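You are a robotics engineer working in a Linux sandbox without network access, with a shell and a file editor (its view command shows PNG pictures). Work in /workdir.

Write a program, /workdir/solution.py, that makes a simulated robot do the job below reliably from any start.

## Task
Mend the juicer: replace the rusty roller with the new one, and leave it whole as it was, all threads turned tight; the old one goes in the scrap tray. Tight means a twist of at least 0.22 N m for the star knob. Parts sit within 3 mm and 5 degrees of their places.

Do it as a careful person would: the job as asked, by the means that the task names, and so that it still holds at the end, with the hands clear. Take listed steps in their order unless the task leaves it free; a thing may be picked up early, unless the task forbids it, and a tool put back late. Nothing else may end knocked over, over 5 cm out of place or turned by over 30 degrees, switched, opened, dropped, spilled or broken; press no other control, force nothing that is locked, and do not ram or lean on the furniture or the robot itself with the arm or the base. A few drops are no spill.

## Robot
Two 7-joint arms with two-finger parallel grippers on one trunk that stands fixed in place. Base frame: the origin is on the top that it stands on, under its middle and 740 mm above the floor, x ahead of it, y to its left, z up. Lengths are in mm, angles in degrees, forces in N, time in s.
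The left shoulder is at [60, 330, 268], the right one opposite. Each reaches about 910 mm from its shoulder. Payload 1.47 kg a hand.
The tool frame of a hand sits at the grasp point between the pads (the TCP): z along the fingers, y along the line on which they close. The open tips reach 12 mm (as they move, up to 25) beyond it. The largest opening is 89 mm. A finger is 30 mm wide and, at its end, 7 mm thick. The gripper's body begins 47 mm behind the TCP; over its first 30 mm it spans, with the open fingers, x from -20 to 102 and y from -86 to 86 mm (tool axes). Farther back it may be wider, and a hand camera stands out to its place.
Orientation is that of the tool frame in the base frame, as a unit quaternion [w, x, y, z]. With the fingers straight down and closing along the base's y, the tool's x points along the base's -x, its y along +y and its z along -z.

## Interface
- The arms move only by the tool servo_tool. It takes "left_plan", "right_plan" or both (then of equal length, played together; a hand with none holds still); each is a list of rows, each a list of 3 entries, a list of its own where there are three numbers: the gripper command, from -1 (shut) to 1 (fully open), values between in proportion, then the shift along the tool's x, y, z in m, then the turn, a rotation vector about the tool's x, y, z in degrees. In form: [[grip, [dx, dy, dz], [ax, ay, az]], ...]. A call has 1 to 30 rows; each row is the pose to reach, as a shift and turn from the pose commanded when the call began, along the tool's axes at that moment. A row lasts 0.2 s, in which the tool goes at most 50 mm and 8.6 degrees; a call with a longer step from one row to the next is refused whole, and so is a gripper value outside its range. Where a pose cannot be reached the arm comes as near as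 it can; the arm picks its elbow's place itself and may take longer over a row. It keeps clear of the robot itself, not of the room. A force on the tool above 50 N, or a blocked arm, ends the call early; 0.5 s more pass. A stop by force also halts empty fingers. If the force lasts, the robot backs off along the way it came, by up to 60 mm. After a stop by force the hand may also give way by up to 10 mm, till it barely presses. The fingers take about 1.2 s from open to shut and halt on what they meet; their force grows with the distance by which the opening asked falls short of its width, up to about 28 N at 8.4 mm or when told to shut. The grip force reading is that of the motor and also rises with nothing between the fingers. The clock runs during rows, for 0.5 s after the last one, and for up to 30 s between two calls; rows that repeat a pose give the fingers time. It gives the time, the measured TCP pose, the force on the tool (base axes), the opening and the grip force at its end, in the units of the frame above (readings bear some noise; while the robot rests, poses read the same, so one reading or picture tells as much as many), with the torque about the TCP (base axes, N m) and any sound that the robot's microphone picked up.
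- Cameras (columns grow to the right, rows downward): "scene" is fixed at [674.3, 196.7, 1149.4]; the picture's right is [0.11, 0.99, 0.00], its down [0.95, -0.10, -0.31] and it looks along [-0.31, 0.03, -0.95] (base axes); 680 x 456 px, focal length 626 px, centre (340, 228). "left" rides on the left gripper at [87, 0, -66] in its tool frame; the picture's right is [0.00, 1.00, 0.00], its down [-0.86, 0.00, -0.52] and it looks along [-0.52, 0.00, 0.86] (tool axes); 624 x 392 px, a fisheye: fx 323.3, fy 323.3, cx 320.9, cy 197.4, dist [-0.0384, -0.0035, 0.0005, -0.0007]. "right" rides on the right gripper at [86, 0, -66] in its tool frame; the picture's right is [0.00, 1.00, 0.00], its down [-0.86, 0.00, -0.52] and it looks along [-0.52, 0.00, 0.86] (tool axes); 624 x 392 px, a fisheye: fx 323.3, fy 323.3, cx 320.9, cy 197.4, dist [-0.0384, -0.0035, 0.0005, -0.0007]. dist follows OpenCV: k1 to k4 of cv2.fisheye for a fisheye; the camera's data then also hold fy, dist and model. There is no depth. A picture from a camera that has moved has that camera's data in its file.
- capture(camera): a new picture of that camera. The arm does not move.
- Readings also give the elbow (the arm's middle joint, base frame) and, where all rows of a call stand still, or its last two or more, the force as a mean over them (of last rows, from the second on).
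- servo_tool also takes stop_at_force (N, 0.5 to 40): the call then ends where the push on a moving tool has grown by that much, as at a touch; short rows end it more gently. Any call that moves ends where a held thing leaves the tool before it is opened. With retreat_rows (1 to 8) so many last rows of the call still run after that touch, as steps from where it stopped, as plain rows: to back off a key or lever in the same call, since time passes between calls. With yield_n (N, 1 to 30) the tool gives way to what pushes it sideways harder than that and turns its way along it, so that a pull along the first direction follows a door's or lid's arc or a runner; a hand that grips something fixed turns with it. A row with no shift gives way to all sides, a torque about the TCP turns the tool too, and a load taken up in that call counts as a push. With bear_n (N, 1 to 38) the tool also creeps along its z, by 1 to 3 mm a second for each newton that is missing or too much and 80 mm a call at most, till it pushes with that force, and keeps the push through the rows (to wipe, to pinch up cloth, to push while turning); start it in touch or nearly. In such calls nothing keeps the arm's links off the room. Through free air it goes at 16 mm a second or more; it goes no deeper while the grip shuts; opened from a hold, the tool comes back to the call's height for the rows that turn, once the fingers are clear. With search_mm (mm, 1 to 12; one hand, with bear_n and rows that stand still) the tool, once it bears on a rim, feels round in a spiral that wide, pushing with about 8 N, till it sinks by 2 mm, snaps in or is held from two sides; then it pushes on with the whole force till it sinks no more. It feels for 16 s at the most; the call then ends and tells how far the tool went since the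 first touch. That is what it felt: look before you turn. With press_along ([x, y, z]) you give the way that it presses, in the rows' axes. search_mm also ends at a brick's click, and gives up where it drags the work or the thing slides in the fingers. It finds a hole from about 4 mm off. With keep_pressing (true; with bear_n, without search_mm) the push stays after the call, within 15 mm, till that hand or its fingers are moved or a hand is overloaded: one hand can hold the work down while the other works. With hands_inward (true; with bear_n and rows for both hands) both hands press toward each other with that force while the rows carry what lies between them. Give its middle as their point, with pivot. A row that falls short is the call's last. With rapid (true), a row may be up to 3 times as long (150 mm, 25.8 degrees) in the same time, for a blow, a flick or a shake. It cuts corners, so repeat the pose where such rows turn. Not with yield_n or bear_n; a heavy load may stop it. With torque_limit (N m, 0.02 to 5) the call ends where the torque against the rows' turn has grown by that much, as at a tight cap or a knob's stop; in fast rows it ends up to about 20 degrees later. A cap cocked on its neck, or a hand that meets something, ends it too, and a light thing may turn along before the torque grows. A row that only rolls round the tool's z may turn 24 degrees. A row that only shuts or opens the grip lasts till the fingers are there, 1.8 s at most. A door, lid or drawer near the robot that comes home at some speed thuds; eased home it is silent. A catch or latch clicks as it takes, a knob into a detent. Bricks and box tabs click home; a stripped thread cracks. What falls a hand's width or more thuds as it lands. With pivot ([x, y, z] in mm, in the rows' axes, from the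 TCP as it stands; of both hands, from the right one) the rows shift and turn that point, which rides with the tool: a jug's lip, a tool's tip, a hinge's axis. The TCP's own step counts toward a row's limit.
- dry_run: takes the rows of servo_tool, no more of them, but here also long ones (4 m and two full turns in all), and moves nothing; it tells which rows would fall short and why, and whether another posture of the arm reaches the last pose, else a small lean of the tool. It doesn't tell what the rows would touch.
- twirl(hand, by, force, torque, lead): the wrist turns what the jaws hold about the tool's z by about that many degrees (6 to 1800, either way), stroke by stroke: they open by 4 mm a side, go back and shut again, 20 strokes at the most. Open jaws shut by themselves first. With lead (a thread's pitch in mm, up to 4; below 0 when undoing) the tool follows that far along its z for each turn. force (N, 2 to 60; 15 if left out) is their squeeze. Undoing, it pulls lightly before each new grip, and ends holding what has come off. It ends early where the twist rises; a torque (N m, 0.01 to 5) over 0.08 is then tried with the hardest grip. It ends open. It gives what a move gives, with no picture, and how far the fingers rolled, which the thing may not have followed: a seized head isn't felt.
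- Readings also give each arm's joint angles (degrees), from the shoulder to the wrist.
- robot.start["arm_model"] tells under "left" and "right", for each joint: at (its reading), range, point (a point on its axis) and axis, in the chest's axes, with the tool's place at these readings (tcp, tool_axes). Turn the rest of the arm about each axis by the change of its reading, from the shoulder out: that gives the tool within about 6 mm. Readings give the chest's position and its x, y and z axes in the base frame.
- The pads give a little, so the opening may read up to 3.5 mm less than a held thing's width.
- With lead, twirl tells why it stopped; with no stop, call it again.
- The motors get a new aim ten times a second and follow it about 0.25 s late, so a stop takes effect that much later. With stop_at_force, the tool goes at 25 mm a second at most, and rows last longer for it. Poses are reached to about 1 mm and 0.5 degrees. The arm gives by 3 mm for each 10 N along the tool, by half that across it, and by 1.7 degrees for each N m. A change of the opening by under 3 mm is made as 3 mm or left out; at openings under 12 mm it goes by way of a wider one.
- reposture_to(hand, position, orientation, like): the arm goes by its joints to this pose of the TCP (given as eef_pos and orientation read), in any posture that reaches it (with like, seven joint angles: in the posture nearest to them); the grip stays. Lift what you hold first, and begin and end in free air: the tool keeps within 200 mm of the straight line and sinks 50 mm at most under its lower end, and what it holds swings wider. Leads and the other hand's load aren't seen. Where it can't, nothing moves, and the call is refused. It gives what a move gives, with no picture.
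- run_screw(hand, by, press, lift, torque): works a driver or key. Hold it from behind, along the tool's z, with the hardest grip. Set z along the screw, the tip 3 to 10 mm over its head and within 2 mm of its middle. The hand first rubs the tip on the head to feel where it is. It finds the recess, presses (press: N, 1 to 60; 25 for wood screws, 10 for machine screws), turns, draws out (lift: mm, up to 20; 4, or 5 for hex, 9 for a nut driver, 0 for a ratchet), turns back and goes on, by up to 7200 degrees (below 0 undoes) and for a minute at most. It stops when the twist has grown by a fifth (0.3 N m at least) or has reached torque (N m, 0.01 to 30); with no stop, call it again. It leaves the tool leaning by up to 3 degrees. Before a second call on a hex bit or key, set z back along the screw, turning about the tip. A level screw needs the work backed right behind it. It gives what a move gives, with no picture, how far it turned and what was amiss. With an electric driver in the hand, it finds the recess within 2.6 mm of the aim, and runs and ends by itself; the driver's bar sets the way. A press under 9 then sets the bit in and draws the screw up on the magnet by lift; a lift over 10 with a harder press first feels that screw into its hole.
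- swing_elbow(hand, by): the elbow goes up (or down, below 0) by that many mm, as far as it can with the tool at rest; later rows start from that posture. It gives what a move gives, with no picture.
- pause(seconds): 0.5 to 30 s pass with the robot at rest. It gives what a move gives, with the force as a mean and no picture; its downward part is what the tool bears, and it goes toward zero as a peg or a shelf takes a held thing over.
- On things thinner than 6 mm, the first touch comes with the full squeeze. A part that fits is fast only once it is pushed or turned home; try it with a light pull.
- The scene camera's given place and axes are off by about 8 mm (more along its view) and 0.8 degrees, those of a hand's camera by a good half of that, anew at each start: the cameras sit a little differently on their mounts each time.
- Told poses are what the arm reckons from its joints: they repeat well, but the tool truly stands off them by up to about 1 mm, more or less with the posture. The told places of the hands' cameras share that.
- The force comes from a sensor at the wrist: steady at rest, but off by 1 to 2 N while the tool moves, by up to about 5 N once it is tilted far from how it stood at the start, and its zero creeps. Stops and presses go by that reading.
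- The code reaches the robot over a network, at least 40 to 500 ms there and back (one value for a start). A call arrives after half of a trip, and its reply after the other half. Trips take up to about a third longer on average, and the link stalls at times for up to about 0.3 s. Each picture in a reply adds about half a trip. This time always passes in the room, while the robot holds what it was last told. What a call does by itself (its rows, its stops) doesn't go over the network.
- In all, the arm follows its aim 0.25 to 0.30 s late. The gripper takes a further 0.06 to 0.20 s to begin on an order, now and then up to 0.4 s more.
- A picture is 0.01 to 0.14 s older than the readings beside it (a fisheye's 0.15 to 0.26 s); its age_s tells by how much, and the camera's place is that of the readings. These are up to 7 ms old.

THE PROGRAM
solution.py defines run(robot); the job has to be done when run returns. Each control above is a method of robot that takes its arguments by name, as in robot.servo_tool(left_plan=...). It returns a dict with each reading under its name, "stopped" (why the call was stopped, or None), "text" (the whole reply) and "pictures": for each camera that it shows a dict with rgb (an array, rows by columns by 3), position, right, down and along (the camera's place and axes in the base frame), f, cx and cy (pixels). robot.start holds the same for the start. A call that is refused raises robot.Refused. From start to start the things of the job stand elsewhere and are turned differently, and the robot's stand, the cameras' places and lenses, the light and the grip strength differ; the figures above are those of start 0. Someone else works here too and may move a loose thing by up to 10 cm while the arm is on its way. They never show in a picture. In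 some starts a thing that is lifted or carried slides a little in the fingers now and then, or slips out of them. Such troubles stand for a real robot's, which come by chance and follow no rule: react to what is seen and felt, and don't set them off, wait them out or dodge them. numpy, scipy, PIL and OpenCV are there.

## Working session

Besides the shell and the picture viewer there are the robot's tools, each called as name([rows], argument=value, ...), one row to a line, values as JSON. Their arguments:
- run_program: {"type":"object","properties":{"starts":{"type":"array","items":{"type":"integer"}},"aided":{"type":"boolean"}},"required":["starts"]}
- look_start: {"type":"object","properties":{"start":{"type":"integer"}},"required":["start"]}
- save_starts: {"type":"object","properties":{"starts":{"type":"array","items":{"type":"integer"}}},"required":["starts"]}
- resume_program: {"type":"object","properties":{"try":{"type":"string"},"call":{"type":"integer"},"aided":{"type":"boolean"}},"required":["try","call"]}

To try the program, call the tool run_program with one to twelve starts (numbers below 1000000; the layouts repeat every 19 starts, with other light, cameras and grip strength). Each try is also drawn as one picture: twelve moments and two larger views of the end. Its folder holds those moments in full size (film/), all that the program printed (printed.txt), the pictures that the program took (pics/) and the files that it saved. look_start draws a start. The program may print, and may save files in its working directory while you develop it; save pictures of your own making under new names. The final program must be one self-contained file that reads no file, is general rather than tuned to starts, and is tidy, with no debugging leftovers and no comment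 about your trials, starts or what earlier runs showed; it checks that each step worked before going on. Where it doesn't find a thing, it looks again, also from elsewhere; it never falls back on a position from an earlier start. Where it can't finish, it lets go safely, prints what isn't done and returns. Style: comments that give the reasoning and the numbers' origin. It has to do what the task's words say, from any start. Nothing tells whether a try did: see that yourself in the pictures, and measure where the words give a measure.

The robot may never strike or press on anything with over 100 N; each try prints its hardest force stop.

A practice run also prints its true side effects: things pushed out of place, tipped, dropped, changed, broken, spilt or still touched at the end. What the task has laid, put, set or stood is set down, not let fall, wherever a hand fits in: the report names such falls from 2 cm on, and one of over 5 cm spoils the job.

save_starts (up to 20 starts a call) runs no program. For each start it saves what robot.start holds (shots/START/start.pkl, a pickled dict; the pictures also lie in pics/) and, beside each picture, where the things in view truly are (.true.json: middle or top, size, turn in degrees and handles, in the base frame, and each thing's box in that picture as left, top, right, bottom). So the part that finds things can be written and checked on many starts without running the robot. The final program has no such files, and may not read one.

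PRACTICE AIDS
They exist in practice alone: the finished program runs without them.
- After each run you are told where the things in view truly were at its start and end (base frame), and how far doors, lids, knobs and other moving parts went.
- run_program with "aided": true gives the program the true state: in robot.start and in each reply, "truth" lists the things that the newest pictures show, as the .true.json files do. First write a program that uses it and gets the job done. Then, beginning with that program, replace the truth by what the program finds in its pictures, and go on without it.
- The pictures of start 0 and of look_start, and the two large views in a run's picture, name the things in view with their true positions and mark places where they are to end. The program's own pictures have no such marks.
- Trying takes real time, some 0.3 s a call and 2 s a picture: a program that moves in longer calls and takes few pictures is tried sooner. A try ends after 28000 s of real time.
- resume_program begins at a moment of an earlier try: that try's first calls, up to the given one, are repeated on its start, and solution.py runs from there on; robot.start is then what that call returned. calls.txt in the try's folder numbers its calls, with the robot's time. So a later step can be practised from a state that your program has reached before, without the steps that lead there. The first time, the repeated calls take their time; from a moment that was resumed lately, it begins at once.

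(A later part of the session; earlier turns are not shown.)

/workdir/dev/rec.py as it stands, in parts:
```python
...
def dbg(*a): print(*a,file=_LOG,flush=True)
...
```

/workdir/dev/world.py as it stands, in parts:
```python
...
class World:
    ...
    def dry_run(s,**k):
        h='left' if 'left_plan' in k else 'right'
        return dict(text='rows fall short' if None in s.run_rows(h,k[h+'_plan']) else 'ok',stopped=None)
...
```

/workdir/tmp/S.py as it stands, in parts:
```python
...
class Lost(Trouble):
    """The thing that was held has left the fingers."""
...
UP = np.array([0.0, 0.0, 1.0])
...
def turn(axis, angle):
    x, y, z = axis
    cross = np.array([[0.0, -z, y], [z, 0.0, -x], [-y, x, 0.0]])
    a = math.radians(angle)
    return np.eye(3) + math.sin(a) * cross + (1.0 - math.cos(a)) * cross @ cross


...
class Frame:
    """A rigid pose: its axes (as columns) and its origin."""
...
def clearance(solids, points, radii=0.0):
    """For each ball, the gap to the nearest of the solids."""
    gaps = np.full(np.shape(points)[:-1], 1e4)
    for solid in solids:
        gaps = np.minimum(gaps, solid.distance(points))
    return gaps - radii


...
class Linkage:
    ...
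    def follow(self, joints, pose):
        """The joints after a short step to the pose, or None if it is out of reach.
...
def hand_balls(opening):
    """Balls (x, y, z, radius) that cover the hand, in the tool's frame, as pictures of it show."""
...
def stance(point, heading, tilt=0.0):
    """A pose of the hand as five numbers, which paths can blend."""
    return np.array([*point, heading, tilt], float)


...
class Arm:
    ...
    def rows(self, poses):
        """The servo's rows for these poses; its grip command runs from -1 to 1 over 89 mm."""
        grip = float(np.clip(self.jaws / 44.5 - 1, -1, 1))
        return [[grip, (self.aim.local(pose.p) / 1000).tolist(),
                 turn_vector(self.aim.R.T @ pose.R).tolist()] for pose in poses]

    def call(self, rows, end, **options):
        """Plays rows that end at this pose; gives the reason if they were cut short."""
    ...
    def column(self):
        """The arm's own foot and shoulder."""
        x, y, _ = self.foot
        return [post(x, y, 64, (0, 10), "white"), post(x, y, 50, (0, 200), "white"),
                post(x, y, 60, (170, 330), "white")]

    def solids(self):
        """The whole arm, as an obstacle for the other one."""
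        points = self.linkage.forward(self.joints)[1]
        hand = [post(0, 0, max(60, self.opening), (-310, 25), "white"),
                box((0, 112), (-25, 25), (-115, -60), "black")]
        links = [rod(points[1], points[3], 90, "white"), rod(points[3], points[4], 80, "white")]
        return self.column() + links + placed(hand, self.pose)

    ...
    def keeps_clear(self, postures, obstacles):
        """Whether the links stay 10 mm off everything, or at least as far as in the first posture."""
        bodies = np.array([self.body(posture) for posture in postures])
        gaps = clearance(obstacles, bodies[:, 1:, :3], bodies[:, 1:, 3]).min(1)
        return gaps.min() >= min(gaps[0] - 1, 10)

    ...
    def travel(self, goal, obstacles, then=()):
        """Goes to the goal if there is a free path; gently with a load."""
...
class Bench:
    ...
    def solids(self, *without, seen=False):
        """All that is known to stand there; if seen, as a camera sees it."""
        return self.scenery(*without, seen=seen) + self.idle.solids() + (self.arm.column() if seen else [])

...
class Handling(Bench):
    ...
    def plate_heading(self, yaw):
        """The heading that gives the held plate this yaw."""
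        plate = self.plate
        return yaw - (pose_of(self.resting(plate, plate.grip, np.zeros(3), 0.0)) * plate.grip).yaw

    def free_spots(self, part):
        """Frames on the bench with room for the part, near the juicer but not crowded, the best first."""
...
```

```bash
cd /workdir && sed -n 330,720p src/t_job.py
```

```text
    def put_down(self):
        if not (isinstance(self.held, Roller) and self.stand_in_block()):
            self.park()

    def recover(self, trouble):
        """Gets the hand back into free air, and notes a part that has fallen."""
        arm, part = self.arm, self.held
        if isinstance(trouble, Lost) and part:
            part.lose(arm.pose.p)
            self.held, arm.load = None, []
            arm.grip(part.width + 13)
        elif isinstance(trouble, Stuck) and trouble.part.pose:
            trouble.part.lose(trouble.part.pose.p)
        elif not part and arm.jaws < arm.opening - 3:
            arm.grip(arm.opening + 12)
        # It rises as far as it can without coming closer to anything; 135 mm draw a roller out of the juicer.
        obstacles = self.solids()
        least = min(arm.gaps([arm.at], obstacles, load=[])[0] - 3, 5)
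        for by in (135, 80, 40):
            path = blend([arm.at, raised(arm.at, min(by, max(20, 270 - arm.at[2])))], 10.0, 8.0)
            if (arm.trace(arm.joints, path, obstacles)[0] is not None
                    and arm.gaps(path, obstacles, load=[]).min() > least):
                arm.feel(path[-1], 25.0)
                break
        arm.unwind(obstacles)
        if self.main is self.idle:
            if self.held:
                self.put_down()
            self.hand_over(self.juicer.p)


def slant(grip):
    """By how much a held part hangs toward the camera's side of the fingers."""
    x, _, z = -grip.R[:, 2]
    return math.degrees(math.atan2(x, z))


# ---------------------------------------------------------------------------
# The job. Each step starts from what is known, so it can be tried again.
# ---------------------------------------------------------------------------

class Job(Handling):
    laid = False  # whether the rusty roller was set down in the tray

    def wind_back(self, knob, way):
        """Turns the open hand on a knob to the start of a stroke; gives the stroke's angle."""
        arm = self.arm
        low, high = arm.roll_range(self.solids(knob), knob.opening)
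        first, last = (low, high)[::way]
        if first:
            arm.roll(first, 0.0)
        arm.move(stance((*knob.home.p[:2], knob.pose.p[2] + KNOB_GRIP), arm.at[3]))
        return last - first

    def unscrew(self, knob):
        """Turns the knob anticlockwise till a pull of 4 mm brings it along.

        While the thread holds, that pull takes 5 N or more.
        """
        arm, turned = self.arm, 0
        if knob.grip is None:
            knob.home = upright((*knob.pose.p[:2], knob.home.p[2]))
        while turned < 2 * 360 * THREAD:
            angle = self.wind_back(knob, 1)
            if angle < 30:
                break
            free, arm.jaws = arm.force[2], 0.0
            arm.roll(angle, angle / 360, pull=4.0)
            turned += angle
            knob.pose = knob.home.shifted(min(THREAD, knob.pose.p[2] - knob.home.p[2] + angle / 360) * UP)
            dbg("stroke", angle, turned, "pull", arm.force[2] - free)
            # The pads give by up to 3.5 mm; a greater difference means that the star isn't between them.
            if abs(arm.opening - knob.width) > 4:
                knob.lose(knob.home.p)
                break
            if arm.force[2] - free > -2 and knob.pose.p[2] > knob.home.p[2] + THREAD / 3:
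                knob.pose = upright((*knob.home.p[:2], arm.pose.p[2] - KNOB_GRIP))
                self.hold(knob)
                self.lift(25)
                return
            arm.grip(knob.opening - 4)
        raise Trouble("a star knob does not come off")

    def stand_up(self, knob):
        """A fallen knob needs a quarter turn or two, and first a move if it lies badly."""
        for _ in range(5):
            if self.held is knob:
                self.park()
            if knob.pose is None:
                self.seek(knob)
            if knob.in_place or knob.standing and knob.pose.p[2] < 3:
                return
            self.take(knob)
        raise Trouble("a star knob could not be stood up")

    def gather(self, knob):
        """A knob that lies out of reach on the bench can wait; there may be more room round it later."""
        try:
            self.stand_up(knob)
        except Stuck:
            if knob.pose.p[2] > BED_TOP:
                raise

    def take_off(self, knob):
        """Done when the knob is seen off its stud."""
        for _ in range(3):
            self.gather(knob)
            if not knob.in_place:
                return
            if not self.reach_for(knob):
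                raise Trouble("a star knob is out of reach")
            if knob.in_place:
                self.unscrew(knob)
        raise Trouble("a star knob is still on its stud")

    def put_on(self, knob):
        """Sets the knob on its stud, where the thread begins."""
        if self.held is not knob:
            self.stand_up(knob)
        if not knob.in_place:
            self.take(knob)
            start = knob.home.shifted(THREAD * UP)
            if not self.insert(start.p, self.arm.headings(start.p), 30, STUD_TOP - KNOB_SEAT - THREAD):
                raise Trouble("a star knob can't be brought to its stud")
            self.let_go(start)

    def screw_on(self, knob):
        """Runs the knob down till it is snug, and has the robot tighten it.

        The twist is 0.05 N m on the free thread and then rises by 0.017 for each degree.
        The last strokes are slower, as the stop comes 0.3 s late.
        """
        arm = self.arm
        self.put_on(knob)
        if not (self.reach_for(knob) and knob.in_place):
            raise Trouble("a star knob did not stay on its stud")
        for _ in range(int(2 * 360 * THREAD / 90)):
            angle, gap = self.wind_back(knob, -1), knob.pose.p[2] - knob.home.p[2]
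            arm.grip(0.0)
            if abs(arm.opening - knob.width) > 4:
                knob.lose(knob.home.p)
                break
            # The hand leads the thread by 0.7 mm, a push of about 3 N that makes it catch.
            snug = arm.roll(angle, angle / 360 - 0.7, 23 if gap > 2 else 11, torque_limit=0.12)
            knob.pose = knob.home.shifted(max(0.0, gap + angle / 360) * UP)
            dbg("on", angle, gap, snug, arm.force)
            arm.grip(knob.opening - 4)
            if snug and self.tighten(knob):
                self.lift(knob.rise)
                knob.pose = knob.home
                if self.locate(knob, [self.look()]) and knob.in_place:
                    return
                knob.lose(knob.home.p)
                break
        raise Trouble("a star knob did not get tight")

    def tighten(self, knob):
        """0.4 N m leaves a good margin over the 0.22 asked; the pads slip on the star at about 0.55."""
        arm = self.arm
        low, high = arm.roll_range(self.solids(knob), knob.opening)
        arm.roll(min(high, (low + high) / 2 + 30), 0.0)
        stopped = arm.order("twirl", hand=arm.hand, by=60, force=28, torque=0.4, lead=1.0)
        dbg("twirl", stopped, low, high, heading_of(arm.aim), heading_of(arm.pose))
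        arm.aim = arm.pose
        arm.grip(knob.opening)
        return "torque asked" in (stopped or "")

    def lift_plate(self):
        self.take(self.plate)
        self.park()

    def refit_plate(self):
        """The same way round as it was. A fallen knob is seen to first, as the plate might shut it in."""
        plate = self.plate
        for knob in self.knobs if self.held is not plate else ():
            self.gather(knob)
        self.take(plate)
        if not self.insert(plate.home.p, [self.plate_heading(plate.home.yaw)], 45, STUD_TOP - PLATE_SEAT + 1):
            raise Trouble("the cheek plate can't be brought to its place")
        self.let_go(plate.home)
        self.confirm(plate)

    def confirm(self, part):
        """Sees that a part has stayed in its place in the juicer."""
        if not (self.locate(part, [self.look()]) and part.in_place or self.inspect(part) and part.in_place):
            part.lose(part.home.p)
            raise Trouble(f"the {part.name} is not in its place")

    def find_tray(self):
        """Looks for the tray anew, since it is loose; gives the views of it."""
        tray = self.tray
        views = [] if tray.pose is None else self.look_down_on(tray.pose.p, (230, 280, 330), (-40, 40, 0), 2)
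        if not (views and self.locate(tray, views)):
            tray.lose(self.juicer.p if tray.pose is None else tray.pose.p)
            self.seek(tray)
        return views

    def swings(self, grip):
        """Paths that set a held roller's lower pin on the tray's floor and swing round it till it lies.

        The roller pivots between the pads, so the hand keeps its tilt. With each path come the roller's leans.
        """
        tray, pad = self.tray.pose, np.array([0.0, 0.0, 14.0])  # pad: the middle of the pads, in the tool's frame
        either_end = (grip, grip * HALF_TURN)
        for skew, side, way, held in itertools.product((0, 15, -15, 30, -30), (0, 180), (1, -1), either_end):
            along = level(tray.yaw + side + skew)
            heading, hangs = bearing(way * along), slant(held)
            length = (pad - held((0, 0, self.old.foot))) @ held.R[:, 2]
            for tilt in (way * 90 - hangs, way * 30, way * 18, way * 42, -way * 18, -way * 30):
                first = way * (hangs + tilt)
                # Beyond these tilts the hand would meet the bench; a roller must lean 15 degrees to pivot.
                if -40 < tilt < 58 and 15 <= first <= 90.1:
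                    path, leans = [], np.radians(np.linspace(first, 90, int(90.1 - first) // 3 + 1))
                    for cos, sin in zip(np.cos(leans), np.sin(leans)):
                        # It rests on the pin's rounded end, and at last on the body's rim.
                        height = max(length * cos + 4 * sin, (length - PIN) * cos + 22 * sin)
                        point = tray((0, 0, 4)) + (60 - length * sin) * along + height * UP
                        path.append(stance(hand_pose(point, heading, tilt)(-pad), heading, tilt))
                    yield path, way * leans

    def free_swings(self, grip, **state):
        """Those swings that the arm can get to, follow and rise from."""
        arm, obstacles = self.arm, self.solids(self.old)
        for path, leans in self.swings(grip):
            clear = [raised(path[-1], by) for by in (25, 50, 80)]
            if (arm.spans(path) and arm.gaps(path + clear, obstacles, 57, []).min() > 2 and arm.route(
                    raised(path[0], 50), obstacles, path[::5] + [path[-1], clear[-1]], opening=self.old.width,
                    load=placed(self.old.model, grip), **state)):
                yield path, leans

    def lay_in_tray(self):
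        """The fingers open only once the roller lies on the tray's floor."""
        arm, part, tray, self.laid = self.arm, self.held, self.tray, False
        for _ in range(3):
            planned = tray.pose
            for path, leans in self.free_swings(part.grip):
                if arm.travel(raised(path[0], 50), self.solids(), path[::5] + [path[-1], raised(path[-1], 80)]):
                    break
            else:
                raise Trouble("the scrap tray is out of reach")
            if not self.locate(tray, [self.look()]):
                self.find_tray()
            if np.linalg.norm(tray.pose.p - planned.p) < 8 and abs(wrap(2 * (tray.pose.yaw - planned.yaw))) < 16:
                break
        else:
            raise Trouble("the scrap tray does not stay in one place")
        hanging = arm.force[2]
        sunk = arm.touch_down(path[0], 4.0, 20.0)
        dbg("tray touch", sunk, path[0][3:], len(path), arm.force[2] - hanging)
        # A roller that leans far pivots under less than 4 N; then the touch shows only in a lighter load.
        if sunk < -8 and arm.force[2] > hanging + 1.5:
            sunk = 0.0
        if not -8 < sunk < 25:
            raise Trouble("the tray's floor was not felt")
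        # A roller that has sunk in the fingers swings on a longer arm.
        longer, along = sunk / max(math.cos(leans[0]), 0.5), level(path[0][3])
        path = [five + (*longer * (math.cos(lean) * UP - (math.sin(lean) - math.sin(leans[0])) * along), 0, 0)
                for five, lean in zip(path, leans)]
        arm.play(path[1:], stop_at_force=20)
        dbg("swung", arm.force, arm.pose.p - path[-1][:3])
        if len(path) > 1 and arm.pose.p[2] > path[-1][2] + 12:
            raise Trouble("the rusty roller did not lie down in the tray")
        self.laid = True
        self.let_go(pointing(tray.pose((0, 0, 26)), along))

    def scrap(self):
        """A roller that has fallen into the tray is taken up again and laid there, if it can be."""
        part = self.old

        def leads_to_tray(grasp, joints):
            grip = part.taken(pose_of(grasp).inverse() * part.pose)
            return part.in_place or any(self.free_swings(grip, start=raised(grasp, 40), joints=joints))

        self.find_tray()
        for _ in range(2):
            if self.held is not part and not (self.laid and self.tray.holds(part)):
                if self.reach_for(part, leads_to_tray):
                    self.pick_up(part)
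                elif not self.tray.holds(part):
                    self.move_into_open(part)
        if self.held is part:
            self.lay_in_tray()
        self.check_tray()

    def check_tray(self):
        part, views = self.old, self.find_tray()
        if not (views and self.locate(part, views)):
            part.lose(self.tray.pose.p)
            self.seek(part)
        if not self.tray.holds(part):
            raise Trouble("the rusty roller is not in the scrap tray")

    def fit_new_roller(self):
        """Straight into the juicer if it can be held nearly upright, else by way of the block."""
        arm, part = self.arm, self.new
        part.home = self.old.home
        bush, sides = part.home((0, 0, part.foot)), part.ring_headings(arm)

        def leads_to(seat, headings, rise, steepest):
            def suits(grasp, joints):
                grip = part.taken(pose_of(grasp).inverse() * part.pose)
                goals = [self.resting(part, grip, seat, heading) for heading in headings]
                return abs(slant(grip)) < steepest and any(arm.approaches(
                    goals, rise, self.solids(part), part.width + 13, placed(part.model, grip),
                    start=raised(grasp, 40), joints=joints))
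            return suits

        # Between the other two rollers the hand can tilt by under 30 degrees, over the block by 58.
        for _ in range(5):
            if self.held is not part:
                if not self.reach_for(part, leads_to(bush, sides, OVER_PINS, 26)):
                    if not self.reach_for(part, leads_to(self.hole, arm.headings(self.hole, 30), 50, 59)):
                        self.move_into_open(part)
                        continue
                self.pick_up(part)
            if abs(slant(part.grip)) < 30 and self.insert(bush, sides, OVER_PINS, PIN):
                self.let_go(part.home)
                return self.confirm(part)
            self.put_down()
        raise Trouble("the new roller can't be brought to its place")

    def insist(self, step):
        """Tries a step up to nine times. A grip that has failed twice is given up for a new one."""
        failures = []
        while True:
            try:
                if failures:
                    self.recover(failures[-1])
                if self.held and (len(failures) in (2, 4, 6) or self.held.rough):
                    self.put_down()
                return step()
            except Trouble as trouble:
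                dbg("TROUBLE", trouble, [f.name for f in _tb.extract_tb(trouble.__traceback__)][1:])
                failures.append(trouble)
                if len(failures) == 9:
                    raise

    def leave_rusty_roller(self):
        """Someone may have been at the tray meanwhile."""
        try:
            self.check_tray()
        except Trouble:
            self.scrap()

    def steps(self):
        first, second = self.knobs
        return [("finding the juicer and its parts", self.survey),
                ("taking off the first star knob", lambda: self.take_off(first)),
                ("taking off the second star knob", lambda: self.take_off(second)),
                ("lifting off the cheek plate", self.lift_plate),
                ("putting the rusty roller in the scrap tray", self.scrap),
                ("fitting the new roller", self.fit_new_roller),
                ("putting the cheek plate back", self.refit_plate),
                ("tightening the first star knob", lambda: self.screw_on(first)),
                ("tightening the second star knob", lambda: self.screw_on(second)),
                ("seeing that the rusty roller is still in the tray", self.leave_rusty_roller)]

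    def give_up(self, trouble):
        """Leaves nothing in the hand; where no proper place is to be had, it is set down on what is below."""
        for leave in (self.put_down, self.park, self.set_down_here):
            try:
                self.recover(trouble)
                if self.held:
                    leave()
            except Trouble as further:
                trouble = further

    def set_down_here(self):
        self.arm.feel(raised(self.arm.at, -self.arm.at[2]), 5.0)
        self.let_go(None)


def run(robot):
    """Does the steps in their order, and stops at the first that can't be done."""
    robot = Recorder(robot)  # DEV
    job = Job(robot)
    steps = job.steps()
    for index, (_, step) in enumerate(steps):
        dbg("STEP", _)
        try:
            job.insist(step)
        except Exception as trouble:  # whatever the cause, nothing is left hanging in the hand
            job.give_up(trouble)
            print(f"Stopped, because {trouble}. Not done: {'; '.join(name for name, _ in steps[index:])}.")
            dbg("GAVE UP", trouble)
            return
    print("The juicer is mended, and the rusty roller is in the scrap tray.")
    dbg("DONE")
```

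run_program(starts=[408,402], aided=true)

```text
start 408: the program ran to its end; ended at 1038 s after 487 calls; force stops 0; side effects: none; picture: runs/038_start408/film.png
truly, at the start (base frame, mm): roller middle [285.0, -318.0, 82.0], turned -45.0 degrees; roller middle [499.0, -583.0, 22.0], turned 173.0 degrees; roller middle [330.0, -306.0, 82.0], turned -45.0 degrees; green cheek plate middle [316.0, -321.0, 145.0], turned -45.0 degrees; star knob middle [252.0, -266.0, 145.0], turned -45.0 degrees; star knob middle [370.0, -385.0, 145.0], turned -45.0 degrees; rusty roller middle [318.0, -352.0, 82.0], turned -45.0 degrees; cane scrap top [141.0, -127.0, 4.0], turned -45.0 degrees; leaflet middle [537.0, -71.0, 133.0], turned -28.0 degrees
truly, at the end (base frame, mm): roller middle [285.0, -318.0, 82.0], turned -45.0 degrees; roller middle [319.0, -352.0, 82.0], turned -19.0 degrees; roller middle [330.0, -306.0, 82.0], turned -45.0 degrees; green cheek plate middle [316.0, -321.0, 145.0], turned -45.0 degrees; star knob middle [252.0, -266.0, 145.0], turned 176.0 degrees; star knob middle [370.0, -385.0, 145.0], turned 158.0 degrees; rusty roller middle [137.0, -123.0, 26.0], turned 45.0 degrees; cane scrap top [142.0, -127.0, 4.0], turned -45.0 degrees; scrap tray middle [142.0, -127.0, 18.0], turned -45.0 degrees; leaflet middle [537.0, -71.0, 133.0], turned -28.0 degrees
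The juicer is mended, and the rusty roller is in the scrap tray.

start 402: the program ran to its end; ended at 1163 s after 501 calls; force stops 0; side effects: none; picture: runs/038_start402/film.png
truly, at the start (base frame, mm): roller middle [318.0, 285.0, 82.0], turned 45.0 degrees; roller middle [178.0, 429.0, 62.0], turned -94.0 degrees; roller middle [306.0, 330.0, 82.0], turned 45.0 degrees; green cheek plate middle [321.0, 316.0, 145.0], turned 45.0 degrees; star knob middle [266.0, 252.0, 145.0], turned 45.0 degrees; star knob middle [385.0, 371.0, 145.0], turned 45.0 degrees; rusty roller middle [352.0, 318.0, 82.0], turned 45.0 degrees; cane scrap top [127.0, 141.0, 4.0], turned 45.0 degrees; scrap tray middle [127.0, 141.0, 18.0], turned 45.0 degrees
truly, at the end (base frame, mm): roller middle [318.0, 285.0, 82.0], turned 45.0 degrees; roller middle [351.0, 318.0, 82.0], turned 62.0 degrees; roller middle [306.0, 330.0, 82.0], turned 45.0 degrees; green cheek plate middle [321.0, 316.0, 145.0], turned 45.0 degrees; star knob middle [266.0, 252.0, 145.0], turned -107.0 degrees; star knob middle [385.0, 371.0, 145.0], turned -103.0 degrees; rusty roller middle [124.0, 138.0, 26.0], turned 136.0 degrees; cane scrap top [127.0, 141.0, 4.0], turned 45.0 degrees; scrap tray middle [127.0, 141.0, 18.0], turned 45.0 degrees
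The juicer is mended, and the rusty roller is in the scrap tray.
```

```bash
cd /workdir && for s in 408 402; do echo == $s; grep -E "TROUBLE|on edge|STEP|GAVE|DONE" runs/038_start$s/trace.txt | cut -c1-220; done; grep -E "in hand new|held err" runs/038_start408/trace.txt | cut -c1-200 | tail -40
```

```text
== 408
STEP finding the juicer and its parts
STEP taking off the first star knob
STEP taking off the second star knob
STEP lifting off the cheek plate
STEP putting the rusty roller in the scrap tray
STEP fitting the new roller
STEP putting the cheek plate back
STEP tightening the first star knob
STEP tightening the second star knob
STEP seeing that the rusty roller is still in the tray
DONE
== 402
STEP finding the juicer and its parts
STEP taking off the first star knob
STEP taking off the second star knob
STEP lifting off the cheek plate
STEP putting the rusty roller in the scrap tray
STEP fitting the new roller
TROUBLE the thing slipped out of the fingers ['fit_new_roller', 'pick_up', 'lift', 'feel', 'play', 'call']
STEP putting the cheek plate back
STEP tightening the first star knob
STEP tightening the second star knob
STEP seeing that the rusty roller is still in the tray
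DONE
   held err [-0.02  0.01 -1.5 ] tilt 0 slant -0.1
   held err [0.21 0.16 0.1 ] tilt 1 slant 0.3
   held err [ 0.45  0.95 -0.  ] tilt 0 slant 0.1
   held err [1.17 0.52 0.  ] tilt 0 slant 0.0
   held err [-0.06  0.44 -0.06] tilt 90 slant 38.3
in hand new roller [ 0.    0.   -0.05] 0.52 | [0.59 0.39 0.11] [ 0.33  2.66 -0.04] 0.89
   held err [-0.12  0.66  1.58] tilt 0 slant 35.6
in hand new roller [0.   0.   0.14] 0.83 | [0.18 0.1  0.18] [ 0.03  0.1  -0.01] 0.78
   held err [-0.67  1.18  1.38] tilt 3 slant 35.6
   held err [ 1.12  0.34 -1.01] tilt 0 slant 0.2
in hand new roller [0.   0.   0.64] 0.53 | [ 1.25 -0.14  2.08] [-0.03  0.5   0.  ] 0.79
   held err [ 1.03 -0.12  1.18] tilt 0 slant -0.3
in hand new roller [ 0.    0.   -0.01] 0.68 | [ 0.57 -0.08  0.36] [-0.14 -0.28 -0.01] 0.84
   held err [ 0.69 -0.14  1.2 ] tilt 1 slant -0.3
   held err [1.04 0.53 0.  ] tilt 0 slant -0.1
   held err [0.5  0.46 0.83] tilt 0 slant -0.1
   held err [0.29 0.67 1.3 ] tilt 0 slant -0.1
   held err [-0.55  0.52 -0.  ] tilt 0 slant -0.1
   held err [ 0.27 -0.09  1.21] tilt 0 slant -0.1
   held err [-0.7   0.38  1.51] tilt 1 slant -0.2
   held err [ 1.04  0.26 -1.  ] tilt 0 slant -0.1
   held err [0.47 0.08 0.54] tilt 0 slant -0.1
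   held err [ 0.72  0.34 -0.4 ] tilt 0 slant -0.1
```

```bash
cd /workdir && sed -n 8,62p src/t_job.py; cat dev/e8.py
```

```text
    botched = ()  # the grasps that have failed since something was last picked up

    def reach_for(self, part, suits=None, rough=False):
        """Brings the open hand round a part; False if no grasp will do."""
        arm, part.rough = self.arm, rough
        for attempt in range(6):
            if part.pose is None:
                self.seek(part)
            arm.jaws = part.opening
            grasps = part.rough_grasps(arm) if rough else part.grasps(arm)
            grasps.sort(key=lambda grasp: sum(alike(grasp, other) for other in self.botched))
            grasp = arm.go_above(grasps, part.rise, self.solids(), part.opening, suits)
            if grasp is None:
                return False
            # If it was found again twice, the close views that miss it are just poor ones.
            if self.descend(part, grasp, attempt > 1):
                return True
            arm.feel(raised(arm.at, grasp[2] + part.rise - arm.at[2]), 15.0)
        raise Trouble(f"the hand could not get round the {part.name}")

    def descend(self, part, grasp, trusting):
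        """Comes down in two steps and looks before each, since someone may move the part meanwhile."""
        planned = part.pose
        for height in (part.rise / 2, 0):
            if not self.locate(part, [self.look()]) and not trusting:
                part.lose(planned.p)
                return False
            shift, swivel = part.pose.p - planned.p, part.swivel(planned)
            # The open fingers have about 6 mm to spare; a greater change needs a new plan.
            if np.linalg.norm(shift) > 6 or abs(swivel) > 8:
                return False
            if self.arm.feel(raised(grasp, height) + (*shift, swivel, 0), 5.0):
                self.botched += (grasp,)
                part.lose(planned.p)
                return False
        return True

    def pick_up(self, part):
        """Grips and lifts; the pads bring a loose thing to their middle."""
        arm, opening, seated = self.arm, part.opening, part.in_place
        if seated and part.grip is None:
            part.home = part.pose
        arm.grip(0.0)
        if part is self.plate and part.rough:
            self.draw_upright(part)
        if not part.fills(arm.opening):
            self.botched += (arm.at,)
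            arm.grip(opening)
            part.lose(part.pose.p)
            raise Trouble(f"the fingers did not shut on the {part.name}")
        self.hold(part)
        if part.rough:
            # It may lie under an edge, so it is first drawn toward where there is most room.
            ways = [arm.at + (*15 * level(angle)[:2], 2, 0, 0) for angle in range(0, 360, 30)]
            arm.feel(ways[arm.gaps(ways, self.things()).argmax()], 10.0)

# ---- experiment: deliberate drops while carrying ----
_run=run
def run(robot):
    rng=np.random.default_rng(int(robot.start['pictures']['scene']['rgb'].sum())%100000)
    S={'left':None,'n':0,'count':{}}
    _hold,_move=Handling.hold,Arm.move
    def hold(self,part):
        _hold(self,part)
        c=S['count'].get(part.name,0); most={'star knob':3,'cheek plate':0}.get(part.name,1)
        S['left']=int(rng.integers(3,16)) if c<most and rng.random()<0.6 else None; S['part']=part.name
    def move(self,*corners,step=40.0):
        if self.load and S['left'] is not None:
            st=blend([self.near(corners[0]),*corners],step,8.0)
            if len(st)>S['left']:
                k=S['left']; S['left']=None; S['count'][S['part']]=S['count'].get(S['part'],0)+1
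                if k>0: self.play(st[:k])
                self.load=[]; self.grip(self.opening+20); dbg('DROPPED',S['part'],self.at)
                raise Lost('dropped on purpose')
            S['left']-=len(st)
        return _move(self,*corners,step=step)
    Handling.hold,Arm.move=hold,move
    _run(robot)
```

```bash
cd /workdir && sed -n 1,215p src/m_arm.py
```

```text
ROOM_TO_GRIP = 2.5  # things are seen to within 1 mm, and the hand stands up to 1 mm off


def hand_balls(opening):
    """Balls (x, y, z, radius) that cover the hand, in the tool's frame, as pictures of it show."""
    pad = opening / 2
    # The tips swing on an arc: 12 mm beyond the TCP when open, 24 mm from half open on.
    tip = np.interp(opening, (40, 70, 89), (24, 19, 12))
    # Each finger hangs on a flat, bent lever whose knuckle stands out far.
    knuckle = np.array([np.interp(opening, (0, 48, 89), ends) for ends in ((48, 69, 80), (-43, -54, -72))])
    lever = [knuckle, (knuckle + (pad + 26, tip - 60)) / 2, (knuckle + (48, -80)) / 2]
    balls = [(86, 0, -86, 27), (50, 0, -108, 18), (-42, 0, -97, 23), (-42, 0, -120, 23)]
    balls += [(0, 0, -79, 32)] + [(0, 0, z, 46) for z in (-165, -205, -250)]
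    for side in (-1, 1):
        balls += [(x, side * (pad + 4), tip - 4, 4) for x in (-11, 0, 11)]
        balls += [(x, side * (pad + 6), tip - back, 6) for x in (-9, 0, 9) for back in (13, 25, 37)]
        balls += [(0, side * (pad + 16), tip - 56, 17)] + [(0, side * y, z, 9) for y, z in lever]
        balls += [(x, side * y, -61, 15) for x in (-10, 10) for y in (14, 39)]
        balls += [(0, side * 23, z, 32) for z in (-86, -118)]
    return np.array(balls, float)


def finger_solids(opening):
    """What the fingers hide from the hand's camera, with 2 mm to spare."""
    pad, tip = opening / 2, np.interp(opening, (40, 70, 89), (24, 19, 12))
    solids = [box((-25, 25), (-60, 60), (-90, -44), "hand")]
    for side in (-1, 1):
        solids += [box((-17, 17), side * np.array([pad - 1.5, pad + 15]), (tip - 50, tip + 2), "hand"),
                   box((-20, 20), side * np.array([pad - 1.5, pad + 42]), (-70, tip - 36), "hand")]
    return solids


def covering_balls(solids):
    """Balls along each cylinder, or all over each box."""
    balls = []
    for solid in solids:
        radius = solid.half[0] if solid.is_round else solid.half.min()
        spans = [np.linspace(-1, 1, int(h / max(radius, 9)) + 1) * max(h - radius / 2, 0)
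                 if h > radius or solid.is_round and i == 2 else [0.0] for i, h in enumerate(solid.half)]
        balls += [(*solid.frame(p), radius) for p in itertools.product(*spans)]
    return np.array(balls, float).reshape(-1, 4)


def stance(point, heading, tilt=0.0):
    """A pose of the hand as five numbers, which paths can blend."""
    return np.array([*point, heading, tilt], float)


def pinch(point, heading, tilt, depth, floor=0.0):
    """The stance that has a point between the pads, depth mm beyond the TCP.

    Where the pads' lower corner would come within 4 mm of the floor, the point moves toward that corner.
    """
    spot, corner = hand_pose((0, 0, 0), heading, tilt)([(0, 0, depth), (-15 * np.sign(tilt), 0, 24)])
    below = max(spot[2] - corner[2], 0.1)
    spot += (corner - spot) * np.clip((floor + 4 + below - point[2]) / below, 0, 0.85)
    return stance(point - spot, heading, tilt)


def raised(five, by):
    return five + (0, 0, by, 0, 0)


def pose_of(five):
    return hand_pose(five[:3], five[3], five[4])


def alike(a, b):
    return np.linalg.norm((a - b)[:3]) < 8 and abs(wrap(a[3] - b[3])) < 12 and abs(a[4] - b[4]) < 8


def blend(corners, step, turn_step):
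    """Stances along straight lines through the corners, without the first."""
    out = []
    for a, b in zip(corners, corners[1:]):
        count = max(np.linalg.norm(b[:3] - a[:3]) / step, np.linalg.norm(b[3:] - a[3:]) / turn_step)
        count = math.ceil(count - 1e-3)
        out += [a + (b - a) * (i + 1) / count for i in range(count)]
    return out


class Arm:
    """One arm: its readings, its plain moves and the planning of free paths."""

    def __init__(self, robot, hand):
        start = robot.start
        chest = Frame(start["chest position"], np.array(start["chest axes"], float).T)
        self.robot, self.hand = robot, hand
        self.linkage = Linkage(start["arm_model"][hand], chest)
        self.foot = self.linkage.shoulder * (1, 1, 0)
        self.read(start)
        self.aim, self.jaws = self.pose, self.opening
        self.load, self.load_width = [], 0.0
        self.mount = Frame()  # how far its camera sits off the told place
        self.dice = np.random.default_rng(0)

    def order(self, control, **arguments):
        try:
            reply = getattr(self.robot, control)(**arguments)
        except self.robot.Refused as refusal:
            raise Trouble(f"the robot refused an order ({refusal})") from refusal
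        self.read(reply)
        return reply["stopped"]

    def read(self, reply):
        def reading(name):
            return np.array(reply[f"{self.hand}_{name}"], float)

        w, x, y, z = reading("orientation")
        self.pose = Frame(reading("eef_pos"), Rotation.from_quat([x, y, z, w]).as_matrix())
        self.joints, self.opening = reading("joint angles"), float(reading("opening"))
        self.force = reading("mean force" if f"{self.hand}_mean force" in reply else "ft_force")

    @property
    def at(self):
        return stance(self.aim.p, heading_of(self.aim), tilt_of(self.aim))

    def near(self, five):
        """The hand's stance, its heading within half a turn of the given one's."""
        at = self.at
        at[3] = five[3] + wrap(at[3] - five[3])
        return at

    def rows(self, poses):
        """The servo's rows for these poses; its grip command runs from -1 to 1 over 89 mm."""
        grip = float(np.clip(self.jaws / 44.5 - 1, -1, 1))
        return [[grip, (self.aim.local(pose.p) / 1000).tolist(),
                 turn_vector(self.aim.R.T @ pose.R).tolist()] for pose in poses]

    def call(self, rows, end, **options):
        """Plays rows that end at this pose; gives the reason if they were cut short."""
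        stopped = self.order("servo_tool", **{f"{self.hand}_plan": rows}, **options)
        # The measured pose lags the commanded one by friction, and by 6 mm under a push of 20 N,
        # so the command is kept as long as it is known.
        astray = np.linalg.norm(self.pose.p - end.p) > 10 or np.linalg.norm(turn_vector(self.pose.R.T @ end.R)) > 3
        self.aim = self.pose if stopped or astray or "bear_n" in options else end
        # A thing may also go between two calls; then only the opening tells.
        if "left the tool" in (stopped or "") or self.load and self.opening < self.load_width - 4:
            raise Lost("the thing slipped out of the fingers")
        return stopped or ("fell short" if astray else None)

    def play(self, stances, **options):
        poses = [pose_of(five) for five in stances]
        # 20 rows of 8 degrees keep a call's turn under the half turn at which it would wrap.
        for first in range(0, len(poses), 20):
            part = poses[first:first + 20]
            stopped = self.call(self.rows(part), part[-1], **options)
            if stopped:
                return stopped
        return None

    def move(self, *corners, step=40.0):
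        """Through free air; the last 6 mm are slow, so that the arm is at rest for a picture."""
        corners = [self.near(corners[0]), *corners]
        stances = blend(corners, step, 8.0)
        if not stances:
            return
        before = ([corners[0]] + stances)[-2]
        stances[-1:] = [before + (stances[-1] - before) * part for part in (0.75, 1.0, 1.0)]
        stopped = self.play(stances)
        if stopped:
            # Whatever is in the way, the way back is free.
            came = np.argmin([np.linalg.norm(self.near(five) - five) for five in stances])
            back = (corners[:1] + stances)[max(came - 2, 0)]
            self.play(blend([self.near(back), back], step, 8.0))
            raise Trouble(f"a move through free air ended early ({stopped})")
        # Nothing pushes the hand here, so the reading tells where the command has got to.
        miss = self.aim.inverse() * self.pose
        self.aim = self.aim.nudged(np.concatenate([miss.p, turn_vector(miss.R)]) / 2)

    def feel(self, goal, force, slowly=0.0):
        """A straight move that ends at a touch; tells whether it did.

        The stop comes 0.3 s late, so the last mm are made at half the speed.
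        """
        start = self.near(goal)
        length = np.linalg.norm((goal - start)[:3])
        between = goal + (start - goal) * min(1.0, slowly / max(length, 0.01))
        stances = blend([start, between], 5.0, 3.0) + blend([between, goal], 2.5, 3.0)
        return bool(self.play(stances + [goal, goal], stop_at_force=force))

    def touch_down(self, goal, force, slowly):
        """Sinks to the goal and up to 8 mm further; gives how far above it the touch came."""
        touched = self.feel(raised(goal, -8), force, slowly + 8)
        return self.pose.p[2] - goal[2] if touched else -math.inf

    def roll(self, angle, rise, pace=23.0, pull=0.0, **options):
        """Turns the upright hand anticlockwise as it rises, then pulls up by some mm."""
        count = math.ceil(abs(angle) / pace)
        steps = [(rise * (i + 1) / count, angle * (i + 1) / count) for i in range(count)]
        steps += [(rise + pull, angle)] * 3
        grip = self.rows([self.aim])[0][0]
        rows = [[grip, [0.0, 0.0, -up / 1000], [0.0, 0.0, -by]] for up, by in [(0.0, 0.0)] + steps]
        return self.call(rows, self.aim * upright((0, 0, -rise - pull), -angle), **options)

    def grip(self, opening):
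        self.jaws = opening
        self.call(self.rows([self.aim]), self.aim)

    def body(self, joints):
        """Balls round the upper arm and the forearm, whose housings stand out sideways."""
        points = self.linkage.forward(joints)[1]
        upper = [(*points[1] + (points[3] - points[1]) * part, 85) for part in (0.0, 0.35, 0.7, 1.0)]
        fore = [(*points[3] + (points[4] - points[3]) * part, 72) for part in (0.25, 0.5, 0.75, 1.0)]
        return np.array(upper + fore)

    def column(self):
        """The arm's own foot and shoulder."""
        x, y, _ = self.foot
        return [post(x, y, 64, (0, 10), "white"), post(x, y, 50, (0, 200), "white"),
                post(x, y, 60, (170, 330), "white")]

    def solids(self):
```

```bash
cd /workdir && sed -n 215,420p src/m_arm.py; cat dev/rec.py | head -80
```

```text
    def solids(self):
        """The whole arm, as an obstacle for the other one."""
        points = self.linkage.forward(self.joints)[1]
        hand = [post(0, 0, max(60, self.opening), (-310, 25), "white"),
                box((0, 112), (-25, 25), (-115, -60), "black")]
        links = [rod(points[1], points[3], 90, "white"), rod(points[3], points[4], 80, "white")]
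        return self.column() + links + placed(hand, self.pose)

    def gaps(self, stances, obstacles, opening=None, load=None):
        """The least gap of hand and load at each stance."""
        balls = np.vstack([hand_balls(max(self.opening, self.jaws) if opening is None else opening),
                           covering_balls(self.load if load is None else load)])
        points = np.array([pose_of(five)(balls[:, :3]) for five in stances])
        return clearance(obstacles + self.column(), points, balls[:, 3]).min(1)

    def keeps_clear(self, postures, obstacles):
        """Whether the links stay 10 mm off everything, or at least as far as in the first posture."""
        bodies = np.array([self.body(posture) for posture in postures])
        gaps = clearance(obstacles, bodies[:, 1:, :3], bodies[:, 1:, 3]).min(1)
        return gaps.min() >= min(gaps[0] - 1, 10)

    def trace(self, joints, stances, obstacles, swing=0.0, airy=-1):
        """The joints at the end of a path, or None if the arm can't follow it freely; and its halts.

        Before and after its first airy stances it halts to swing the elbow, and between them if need be.
        """
        linkage, postures, halts = self.linkage, [joints], []
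        for index, five in enumerate(stances):
            drifted = 0 < index < airy and index > halts[-1] + 2 and abs(linkage.swing(joints) - swing) > 65
            if drifted or index <= airy and index in (0, airy):
                postures += linkage.swung(joints, swing)[1:]
                halts.append(index)
            joints = linkage.follow(postures[-1], pose_of(five))
            # The shoulder turns over as the third joint passes 90 degrees, the wrist as it straightens.
            if joints is None or abs(joints[2]) > 90 > abs(postures[0][2]) or joints[5] < min(15, postures[0][5] - 5):
                return None, halts
            postures.append(joints)
        return (joints if self.keeps_clear(postures, obstacles) else None), halts

    def detours(self, start, joints, goal):
        """Paths up, across and down, straight or bowed round the shoulder, the shortest first.

        After them come the same paths with their corners shaken, to get out from under something.
        """
        paths = []
        a, b = start[:3] * (1, 1, 0) - self.foot, goal[:3] * (1, 1, 0) - self.foot
        swing = wrap(bearing(b) - bearing(a))
        top = max(start[2], goal[2])
        # The wrist's stop lies about where the camera faces the shoulder; the turn must not pass there.
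        wound = joints[6] * np.sign(self.linkage.forward(joints)[2][6, 2])
        spin = wrap(goal[3] - bearing(b)) - wound - wrap(start[3] - bearing(a) - wound) + swing
        heights = [top] + [z for z in (130, 175, 215, 255, 295, 345, 400) if z > top + 10]
        for height, bow in itertools.product(heights, (0, 260, 340)):
            up, over, end = start.copy(), goal.copy(), goal.copy()
            up[2] = over[2] = height
            over[3] = end[3] = start[3] + spin
            corners = [start, up, over, end]
            if bow:
                for index, part in enumerate((0.25, 0.75)):
                    via = up + (over - up) * index
                    via[:2] = (self.foot + bow * level(bearing(a) + swing * part))[:2]
                    corners.insert(2 + index, via)
            paths.append(corners)
        paths.sort(key=lambda corners: len(blend(corners, 20.0, 4.0)))
        yield from paths
        for corners in paths * 2:
            yield [start, *(five + self.dice.normal(0, (55, 55, 25, 0, 0)) for five in corners[1:-1]), corners[-1]]

    def route(self, goal, obstacles, then=(), start=None, joints=None, opening=None, load=None):
        """A free way to the goal, or None: its legs, the elbow's swing and the joints after it.

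        The arm must also be able to follow the stances that come then.
        """
        start, joints = (self.at, self.joints) if start is None else (start, joints)
        ends = self.gaps([start, goal], obstacles, opening, load)
        # Only on its way to some work does the hand have a reason to stop close to things.
        if ends[1] < (0 if len(then) else 17) or not self.spans([goal, *then]):
            return None

        def is_free(corners):
            stances = np.array([start] + blend(corners, 12.0, 6.0))
            # 18 mm of room on the way; near its ends the path is as tight as they are.
            near = [min(gap, 18) - 1 + 0.15 * np.linalg.norm((stances - five)[:, :2], axis=1)
                    for gap, five in zip(ends, (start, corners[-1]))]
            return self.spans(stances[4::2]) and (
                self.gaps(stances, obstacles, opening, load) >= np.minimum(17, np.minimum(*near))).all()

        for corners in itertools.islice(filter(is_free, self.detours(start, joints, goal)), 0, 7, 2):
            path = blend(corners, 40.0, 8.0)
            rest = [corners[-1]] + blend([five + corners[-1] - goal for five in (goal, *then)], 40.0, 12.0)
            for swing in (0, 60, -60):
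                after, halts = self.trace(joints, path + rest, obstacles, swing, len(path))
                if after is not None:
                    return [path[a:b] for a, b in zip(halts, halts[1:])], swing, after
        return None

    def approaches(self, goals, rise, obstacles, opening, load=None, **state):
        """Those goals that the hand can come straight down on from rise mm, each with the joints there."""
        for goal in goals:
            above = raised(goal, rise)
            if (self.spans([goal]) and self.gaps([goal], obstacles, opening, [])[0] >= ROOM_TO_GRIP
                    and self.gaps(blend([goal, above], 8.0, 8.0), obstacles, opening, []).min() >= ROOM_TO_GRIP):
                found = self.route(above, obstacles, [goal], opening=opening, load=load, **state)
                if found:
                    yield goal, found[2]

    def spans(self, stances):
        """A quick test of reach: the elbow's range lets the wrist be 134 to 649 mm from the shoulder."""
        return all(152 < self.linkage.stretch(pose_of(five)) < 640 for five in stances)

    def go_above(self, goals, rise, obstacles, opening, suits=None):
        """Goes rise mm above the first goal that will do, and gives that goal, or None."""
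        for goal, joints in self.approaches(goals, rise, obstacles, opening):
            if ((suits is None or suits(goal, joints))
                    and self.travel(raised(goal, rise), obstacles, [goal]) and self.allowed([goal])):
                return goal
        return None

    def outward(self, point):
        return bearing(point[:2] - self.foot[:2])

    def headings(self, point, step=15):
        """Headings for the hand over a point, from the wrist's mid-range out."""
        return [self.outward(point) + by for by in sorted(range(-135, 136, step), key=abs)]

    def roll_range(self, obstacles, opening):
        """How far the hand can turn on the spot, clockwise and anticlockwise."""
        at, limits = self.at, []
        for way in (-15, 15):
            joints, angle = self.joints, 0
            while way * (wrap(at[3] - self.outward(at)) + angle + way) <= 15 * 140:
                step = [at + (0, 0, 0, angle + way, 0)]
                joints = self.trace(joints, step, obstacles)[0]
                if joints is None or self.gaps(step, obstacles, opening, [])[0] < 3:
                    break
                angle += way
            limits.append(angle)
        return limits

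    def swing_elbow(self, swing, obstacles):
        """As far as the robot will, by postures so close together that the hand stays within 3 mm."""
        x, y, z, w = Rotation.from_matrix(self.aim.R).as_quat().tolist()
        for posture in self.linkage.swung(self.joints, swing)[1:]:
            if not self.keeps_clear([self.joints, posture], obstacles):
                return
            try:
                self.order("reposture_to", hand=self.hand, position=self.aim.p.tolist(), orientation=[w, x, y, z],
                           like=posture.tolist())
            except Trouble:
                return

    def allowed(self, stances):
        """Asks the robot, which knows its own shape best, about up to 20 rows."""
        rows = self.rows([pose_of(five) for five in stances[::-2][::-1]])
        return "fall short" not in self.robot.dry_run(**{f"{self.hand}_plan": rows})["text"]

    def travel(self, goal, obstacles, then=()):
        """Goes to the goal if there is a free path; gently with a load."""
        found = self.route(goal, obstacles, then)
        if found is None:
            return False
        legs, swing, _ = found
        for leg in legs:
            while leg:
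                # The elbow may swing less far than planned, so the way is checked from where it truly is.
                self.swing_elbow(swing, obstacles)
                piece = leg[:20]
                while piece and self.trace(self.joints, piece, obstacles)[0] is None:
                    piece = piece[:len(piece) // 2]
                if not (piece and self.allowed(piece)):
                    return False
                self.move(*piece, step=20.0 if self.load else 45.0)
                leg = leg[len(piece):]
        self.swing_elbow(swing, obstacles)
        return True

    def loosen(self, obstacles):
        """Short free moves, the best of 80 chance ones each, till all joints are 12 degrees off their stops."""
        def leeway(joints):
            return -1.0 if joints is None else np.abs(self.linkage.range.T - joints).min()

        for _ in range(4):
            if leeway(self.joints) > 12:
                break
            least, ways = min(self.gaps([self.at], obstacles)[0] - 1, 17), []
            for change in self.dice.normal((0, 0, 20, 0, 0), (40, 40, 30, 25, 20), (80, 5)):
                path = blend([self.at, self.at + change], 12.0, 6.0)
                if self.gaps(path, obstacles).min() > least and self.spans(path):
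                    ways.append((leeway(self.trace(self.joints, path, obstacles)[0]), path))
            gain, path = max(ways, key=lambda way: way[0], default=(0.0, None))
            if gain > leeway(self.joints) + 3 and self.allowed(path):
                self.move(path[-1], step=20.0)

    def unwind(self, obstacles):
        """A shoulder that has turned over comes back as the arm reaches far out with its elbow aside."""
        self.loosen(obstacles)
        for by in (0, 20, -20, 40, -40, 60, -60):
            heading = self.outward(self.at) + by
            if abs(self.joints[2]) > 90:
                self.travel(stance(self.foot + 560 * level(heading) + 300 * UP, heading), obstacles)


# ---- development recorder (not part of the final program) ----
import pickle as _pickle, time as _time, traceback as _tb
np.set_printoptions(precision=2, suppress=True, linewidth=170)
_LOG=open('trace.txt','w')
def dbg(*a): print(*a,file=_LOG,flush=True)
class Recorder:
    def __init__(s, robot):
        s._r=robot; s.start=robot.start; s.Refused=robot.Refused; s.n=0; s.f=open('log.pkl','wb'); s.truth=robot.start.get('truth')
        s.tag=''; s.t=0; s._dump('start',{},robot.start)
    def _dump(s,name,k,rep):
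        rep=dict(rep); 
        if rep.get('pictures'):
            rep['pictures']={c:{**{a:b for a,b in p.items() if a!='rgb'},'png':cv2.imencode('.png',p['rgb'])[1].tobytes()} for c,p in rep['pictures'].items()}
        _pickle.dump((name,k,rep,getattr(s,'tag','')),s.f); s.f.flush()
    def __getattr__(s,name):
        fn=getattr(s._r,name)
        def call(**k):
            s.n+=1
            rep=fn(**k)
            if rep.get('truth'): s.truth=rep['truth']
            s._dump(name,k,rep)
            st=[f.name for f in _tb.extract_stack()[:-1] if f.name not in('call','play','order','insist','<lambda>','run','<module>','_run','main','_run_code','_run_module_as_main')][-4:]
            h='left' if 'left_plan' in k or k.get('hand')=='left' else 'right'
            if h+'_eef_pos' in rep and name!='dry_run':
                s.t=rep['t']
                w,x,y,z=rep[h+'_orientation']; P=Frame(rep[h+'_eef_pos'],Rotation.from_quat([x,y,z,w]).as_matrix())
                o={a:b for a,b in k.items() if not a.endswith('_plan') and a!='hand'}
                dbg(f"  #{s.n} {'' if name=='servo_tool' else name} t={rep['t']:.1f} {'/'.join(st)} {h[0]} n={len(k.get(h+'_plan',[]))} {o or ''} p={P.p} h={heading_of(P):.1f} ti={tilt_of(P):.1f} F={np.array(rep.get(h+'_mean force',rep[h+'_ft_force']))} T={np.array(rep[h+'_wrist_torque'])} op={rep[h+'_opening']} gf={rep[h+'_grasp_force']} q={np.round(rep[h+'_joint angles']).astype(int)}"+(f" STOP {rep['stopped'][:45]}" if rep['stopped'] else '')+(' SHORT' if 'out of reach' in rep['text'] else '')+''.join(' SOUND '+l for l in rep['text'].split('\n') if 'sound' in l.lower() or 'heard' in l.lower()))
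            elif name=='dry_run':
                if 'fall short' in rep['text']: dbg(f"  #{s.n} dry {rep['text'][:260]!r}")
            else: dbg(f"  #{s.n} {name} {k} {'/'.join(st)}")
            return rep
        return call
def _mid(part): return {'star knob':(0,0,14),'cheek plate':(0,6.5,22)}.get(part.name,(0,0,0))
def _near(job,p): return min([t for t in job.robot.truth if 'centre' in t],key=lambda t:np.linalg.norm(t['centre']-p))
def dbg_held(job):
    if not job.robot.start.get('truth'): return
    arm,part=job.arm,job.held; mid=_mid(part); t=_near(job,arm.pose(part.grip(mid)))
    dbg('   held err',arm.pose.local(t['centre'])-part.grip(mid),'tilt',t['tilt'],'slant',round(slant(part.grip),1))
def dbg_err(job,part,pose):
    if not job.robot.start.get('truth') or pose is None or not part.handled: return ''
    p=pose(_mid(part)); t=_near(job,p); return f"err {(p-t['centre']).round(1)} {t['name'][:6]} tilt {t['tilt']}"
```

```bash
cd /workdir && cat > dev/e11.py <<'EOF'

# ---- experiment: the plate is overturned on purpose ----
_run=run
def run(robot):
    S={'done':False}
    _park=Handling.park
    def park(self):
        arm,part=self.arm,self.held
        if part is self.plate and not S['done']:
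            S['done']=True
            for spot in itertools.islice(self.free_spots(part),25):
                goal=stance(spot.p+230*UP,self.plate_heading(spot.yaw))
                if not arm.travel(goal,self.solids()): continue
                base=arm.aim; ok=None
                for axis,top in (((0,1,0),125),((0,-1,0),125),((1,0,0),120),((-1,0,0),120)):
                    poses=[base*Frame(axes=turn(axis,a)) for a in np.linspace(0,top,17)[1:]]
                    text=self.robot.dry_run(**{f"{arm.hand}_plan":arm.rows(poses)})['text']
                    j=arm.joints; good=True; js=[j]
                    for p in poses:
                        j=arm.linkage.follow(j,p)
                        if j is None: good=False;break
                        js.append(j)
                    hb=hand_balls(30)
                    gap=min(clearance(self.solids()+arm.column(),p(hb[:,:3])[None],hb[:,3]).min() for p in poses)
                    dbg('FLIP?',axis,'fall short' in text,good,gap)
                    if 'fall short' not in text and good and gap>5 and arm.keeps_clear(js,self.solids()): ok=poses;break
                if not ok: continue
                arm.load=[]
                def go(ps,**o):
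                    try: arm.call(arm.rows(ps),ps[-1],**o)
                    except Lost: dbg('lost early')
                go(ok)
                arm.jaws=60; go([arm.aim]*6)
                go([arm.aim*Frame((0,0,-z)) for z in (20,40,40,40)])
                go([arm.aim*Frame((0,0,z)) for z in (20,40)])
                go(ok[::-1]+[base])
                dbg('FLIPPED')
                raise Lost('overturned on purpose')
        return _park(self)
    Handling.park=park
    _run(robot)
EOF
python3 build.py dev/e11.py && cat build.py
```

```text
import sys,glob,re
src=''.join(open(p).read() for p in sorted(glob.glob('/workdir/src/*.py')))
if 'final' in sys.argv:
    src=''.join(l for l in src.splitlines(True) if not l.lstrip().startswith('dbg(') and '# DEV' not in l)
else:
    src+=''.join(open(p).read() for p in ['/workdir/dev/rec.py']+sys.argv[1:])
open('/workdir/solution.py','w').write(src)
```

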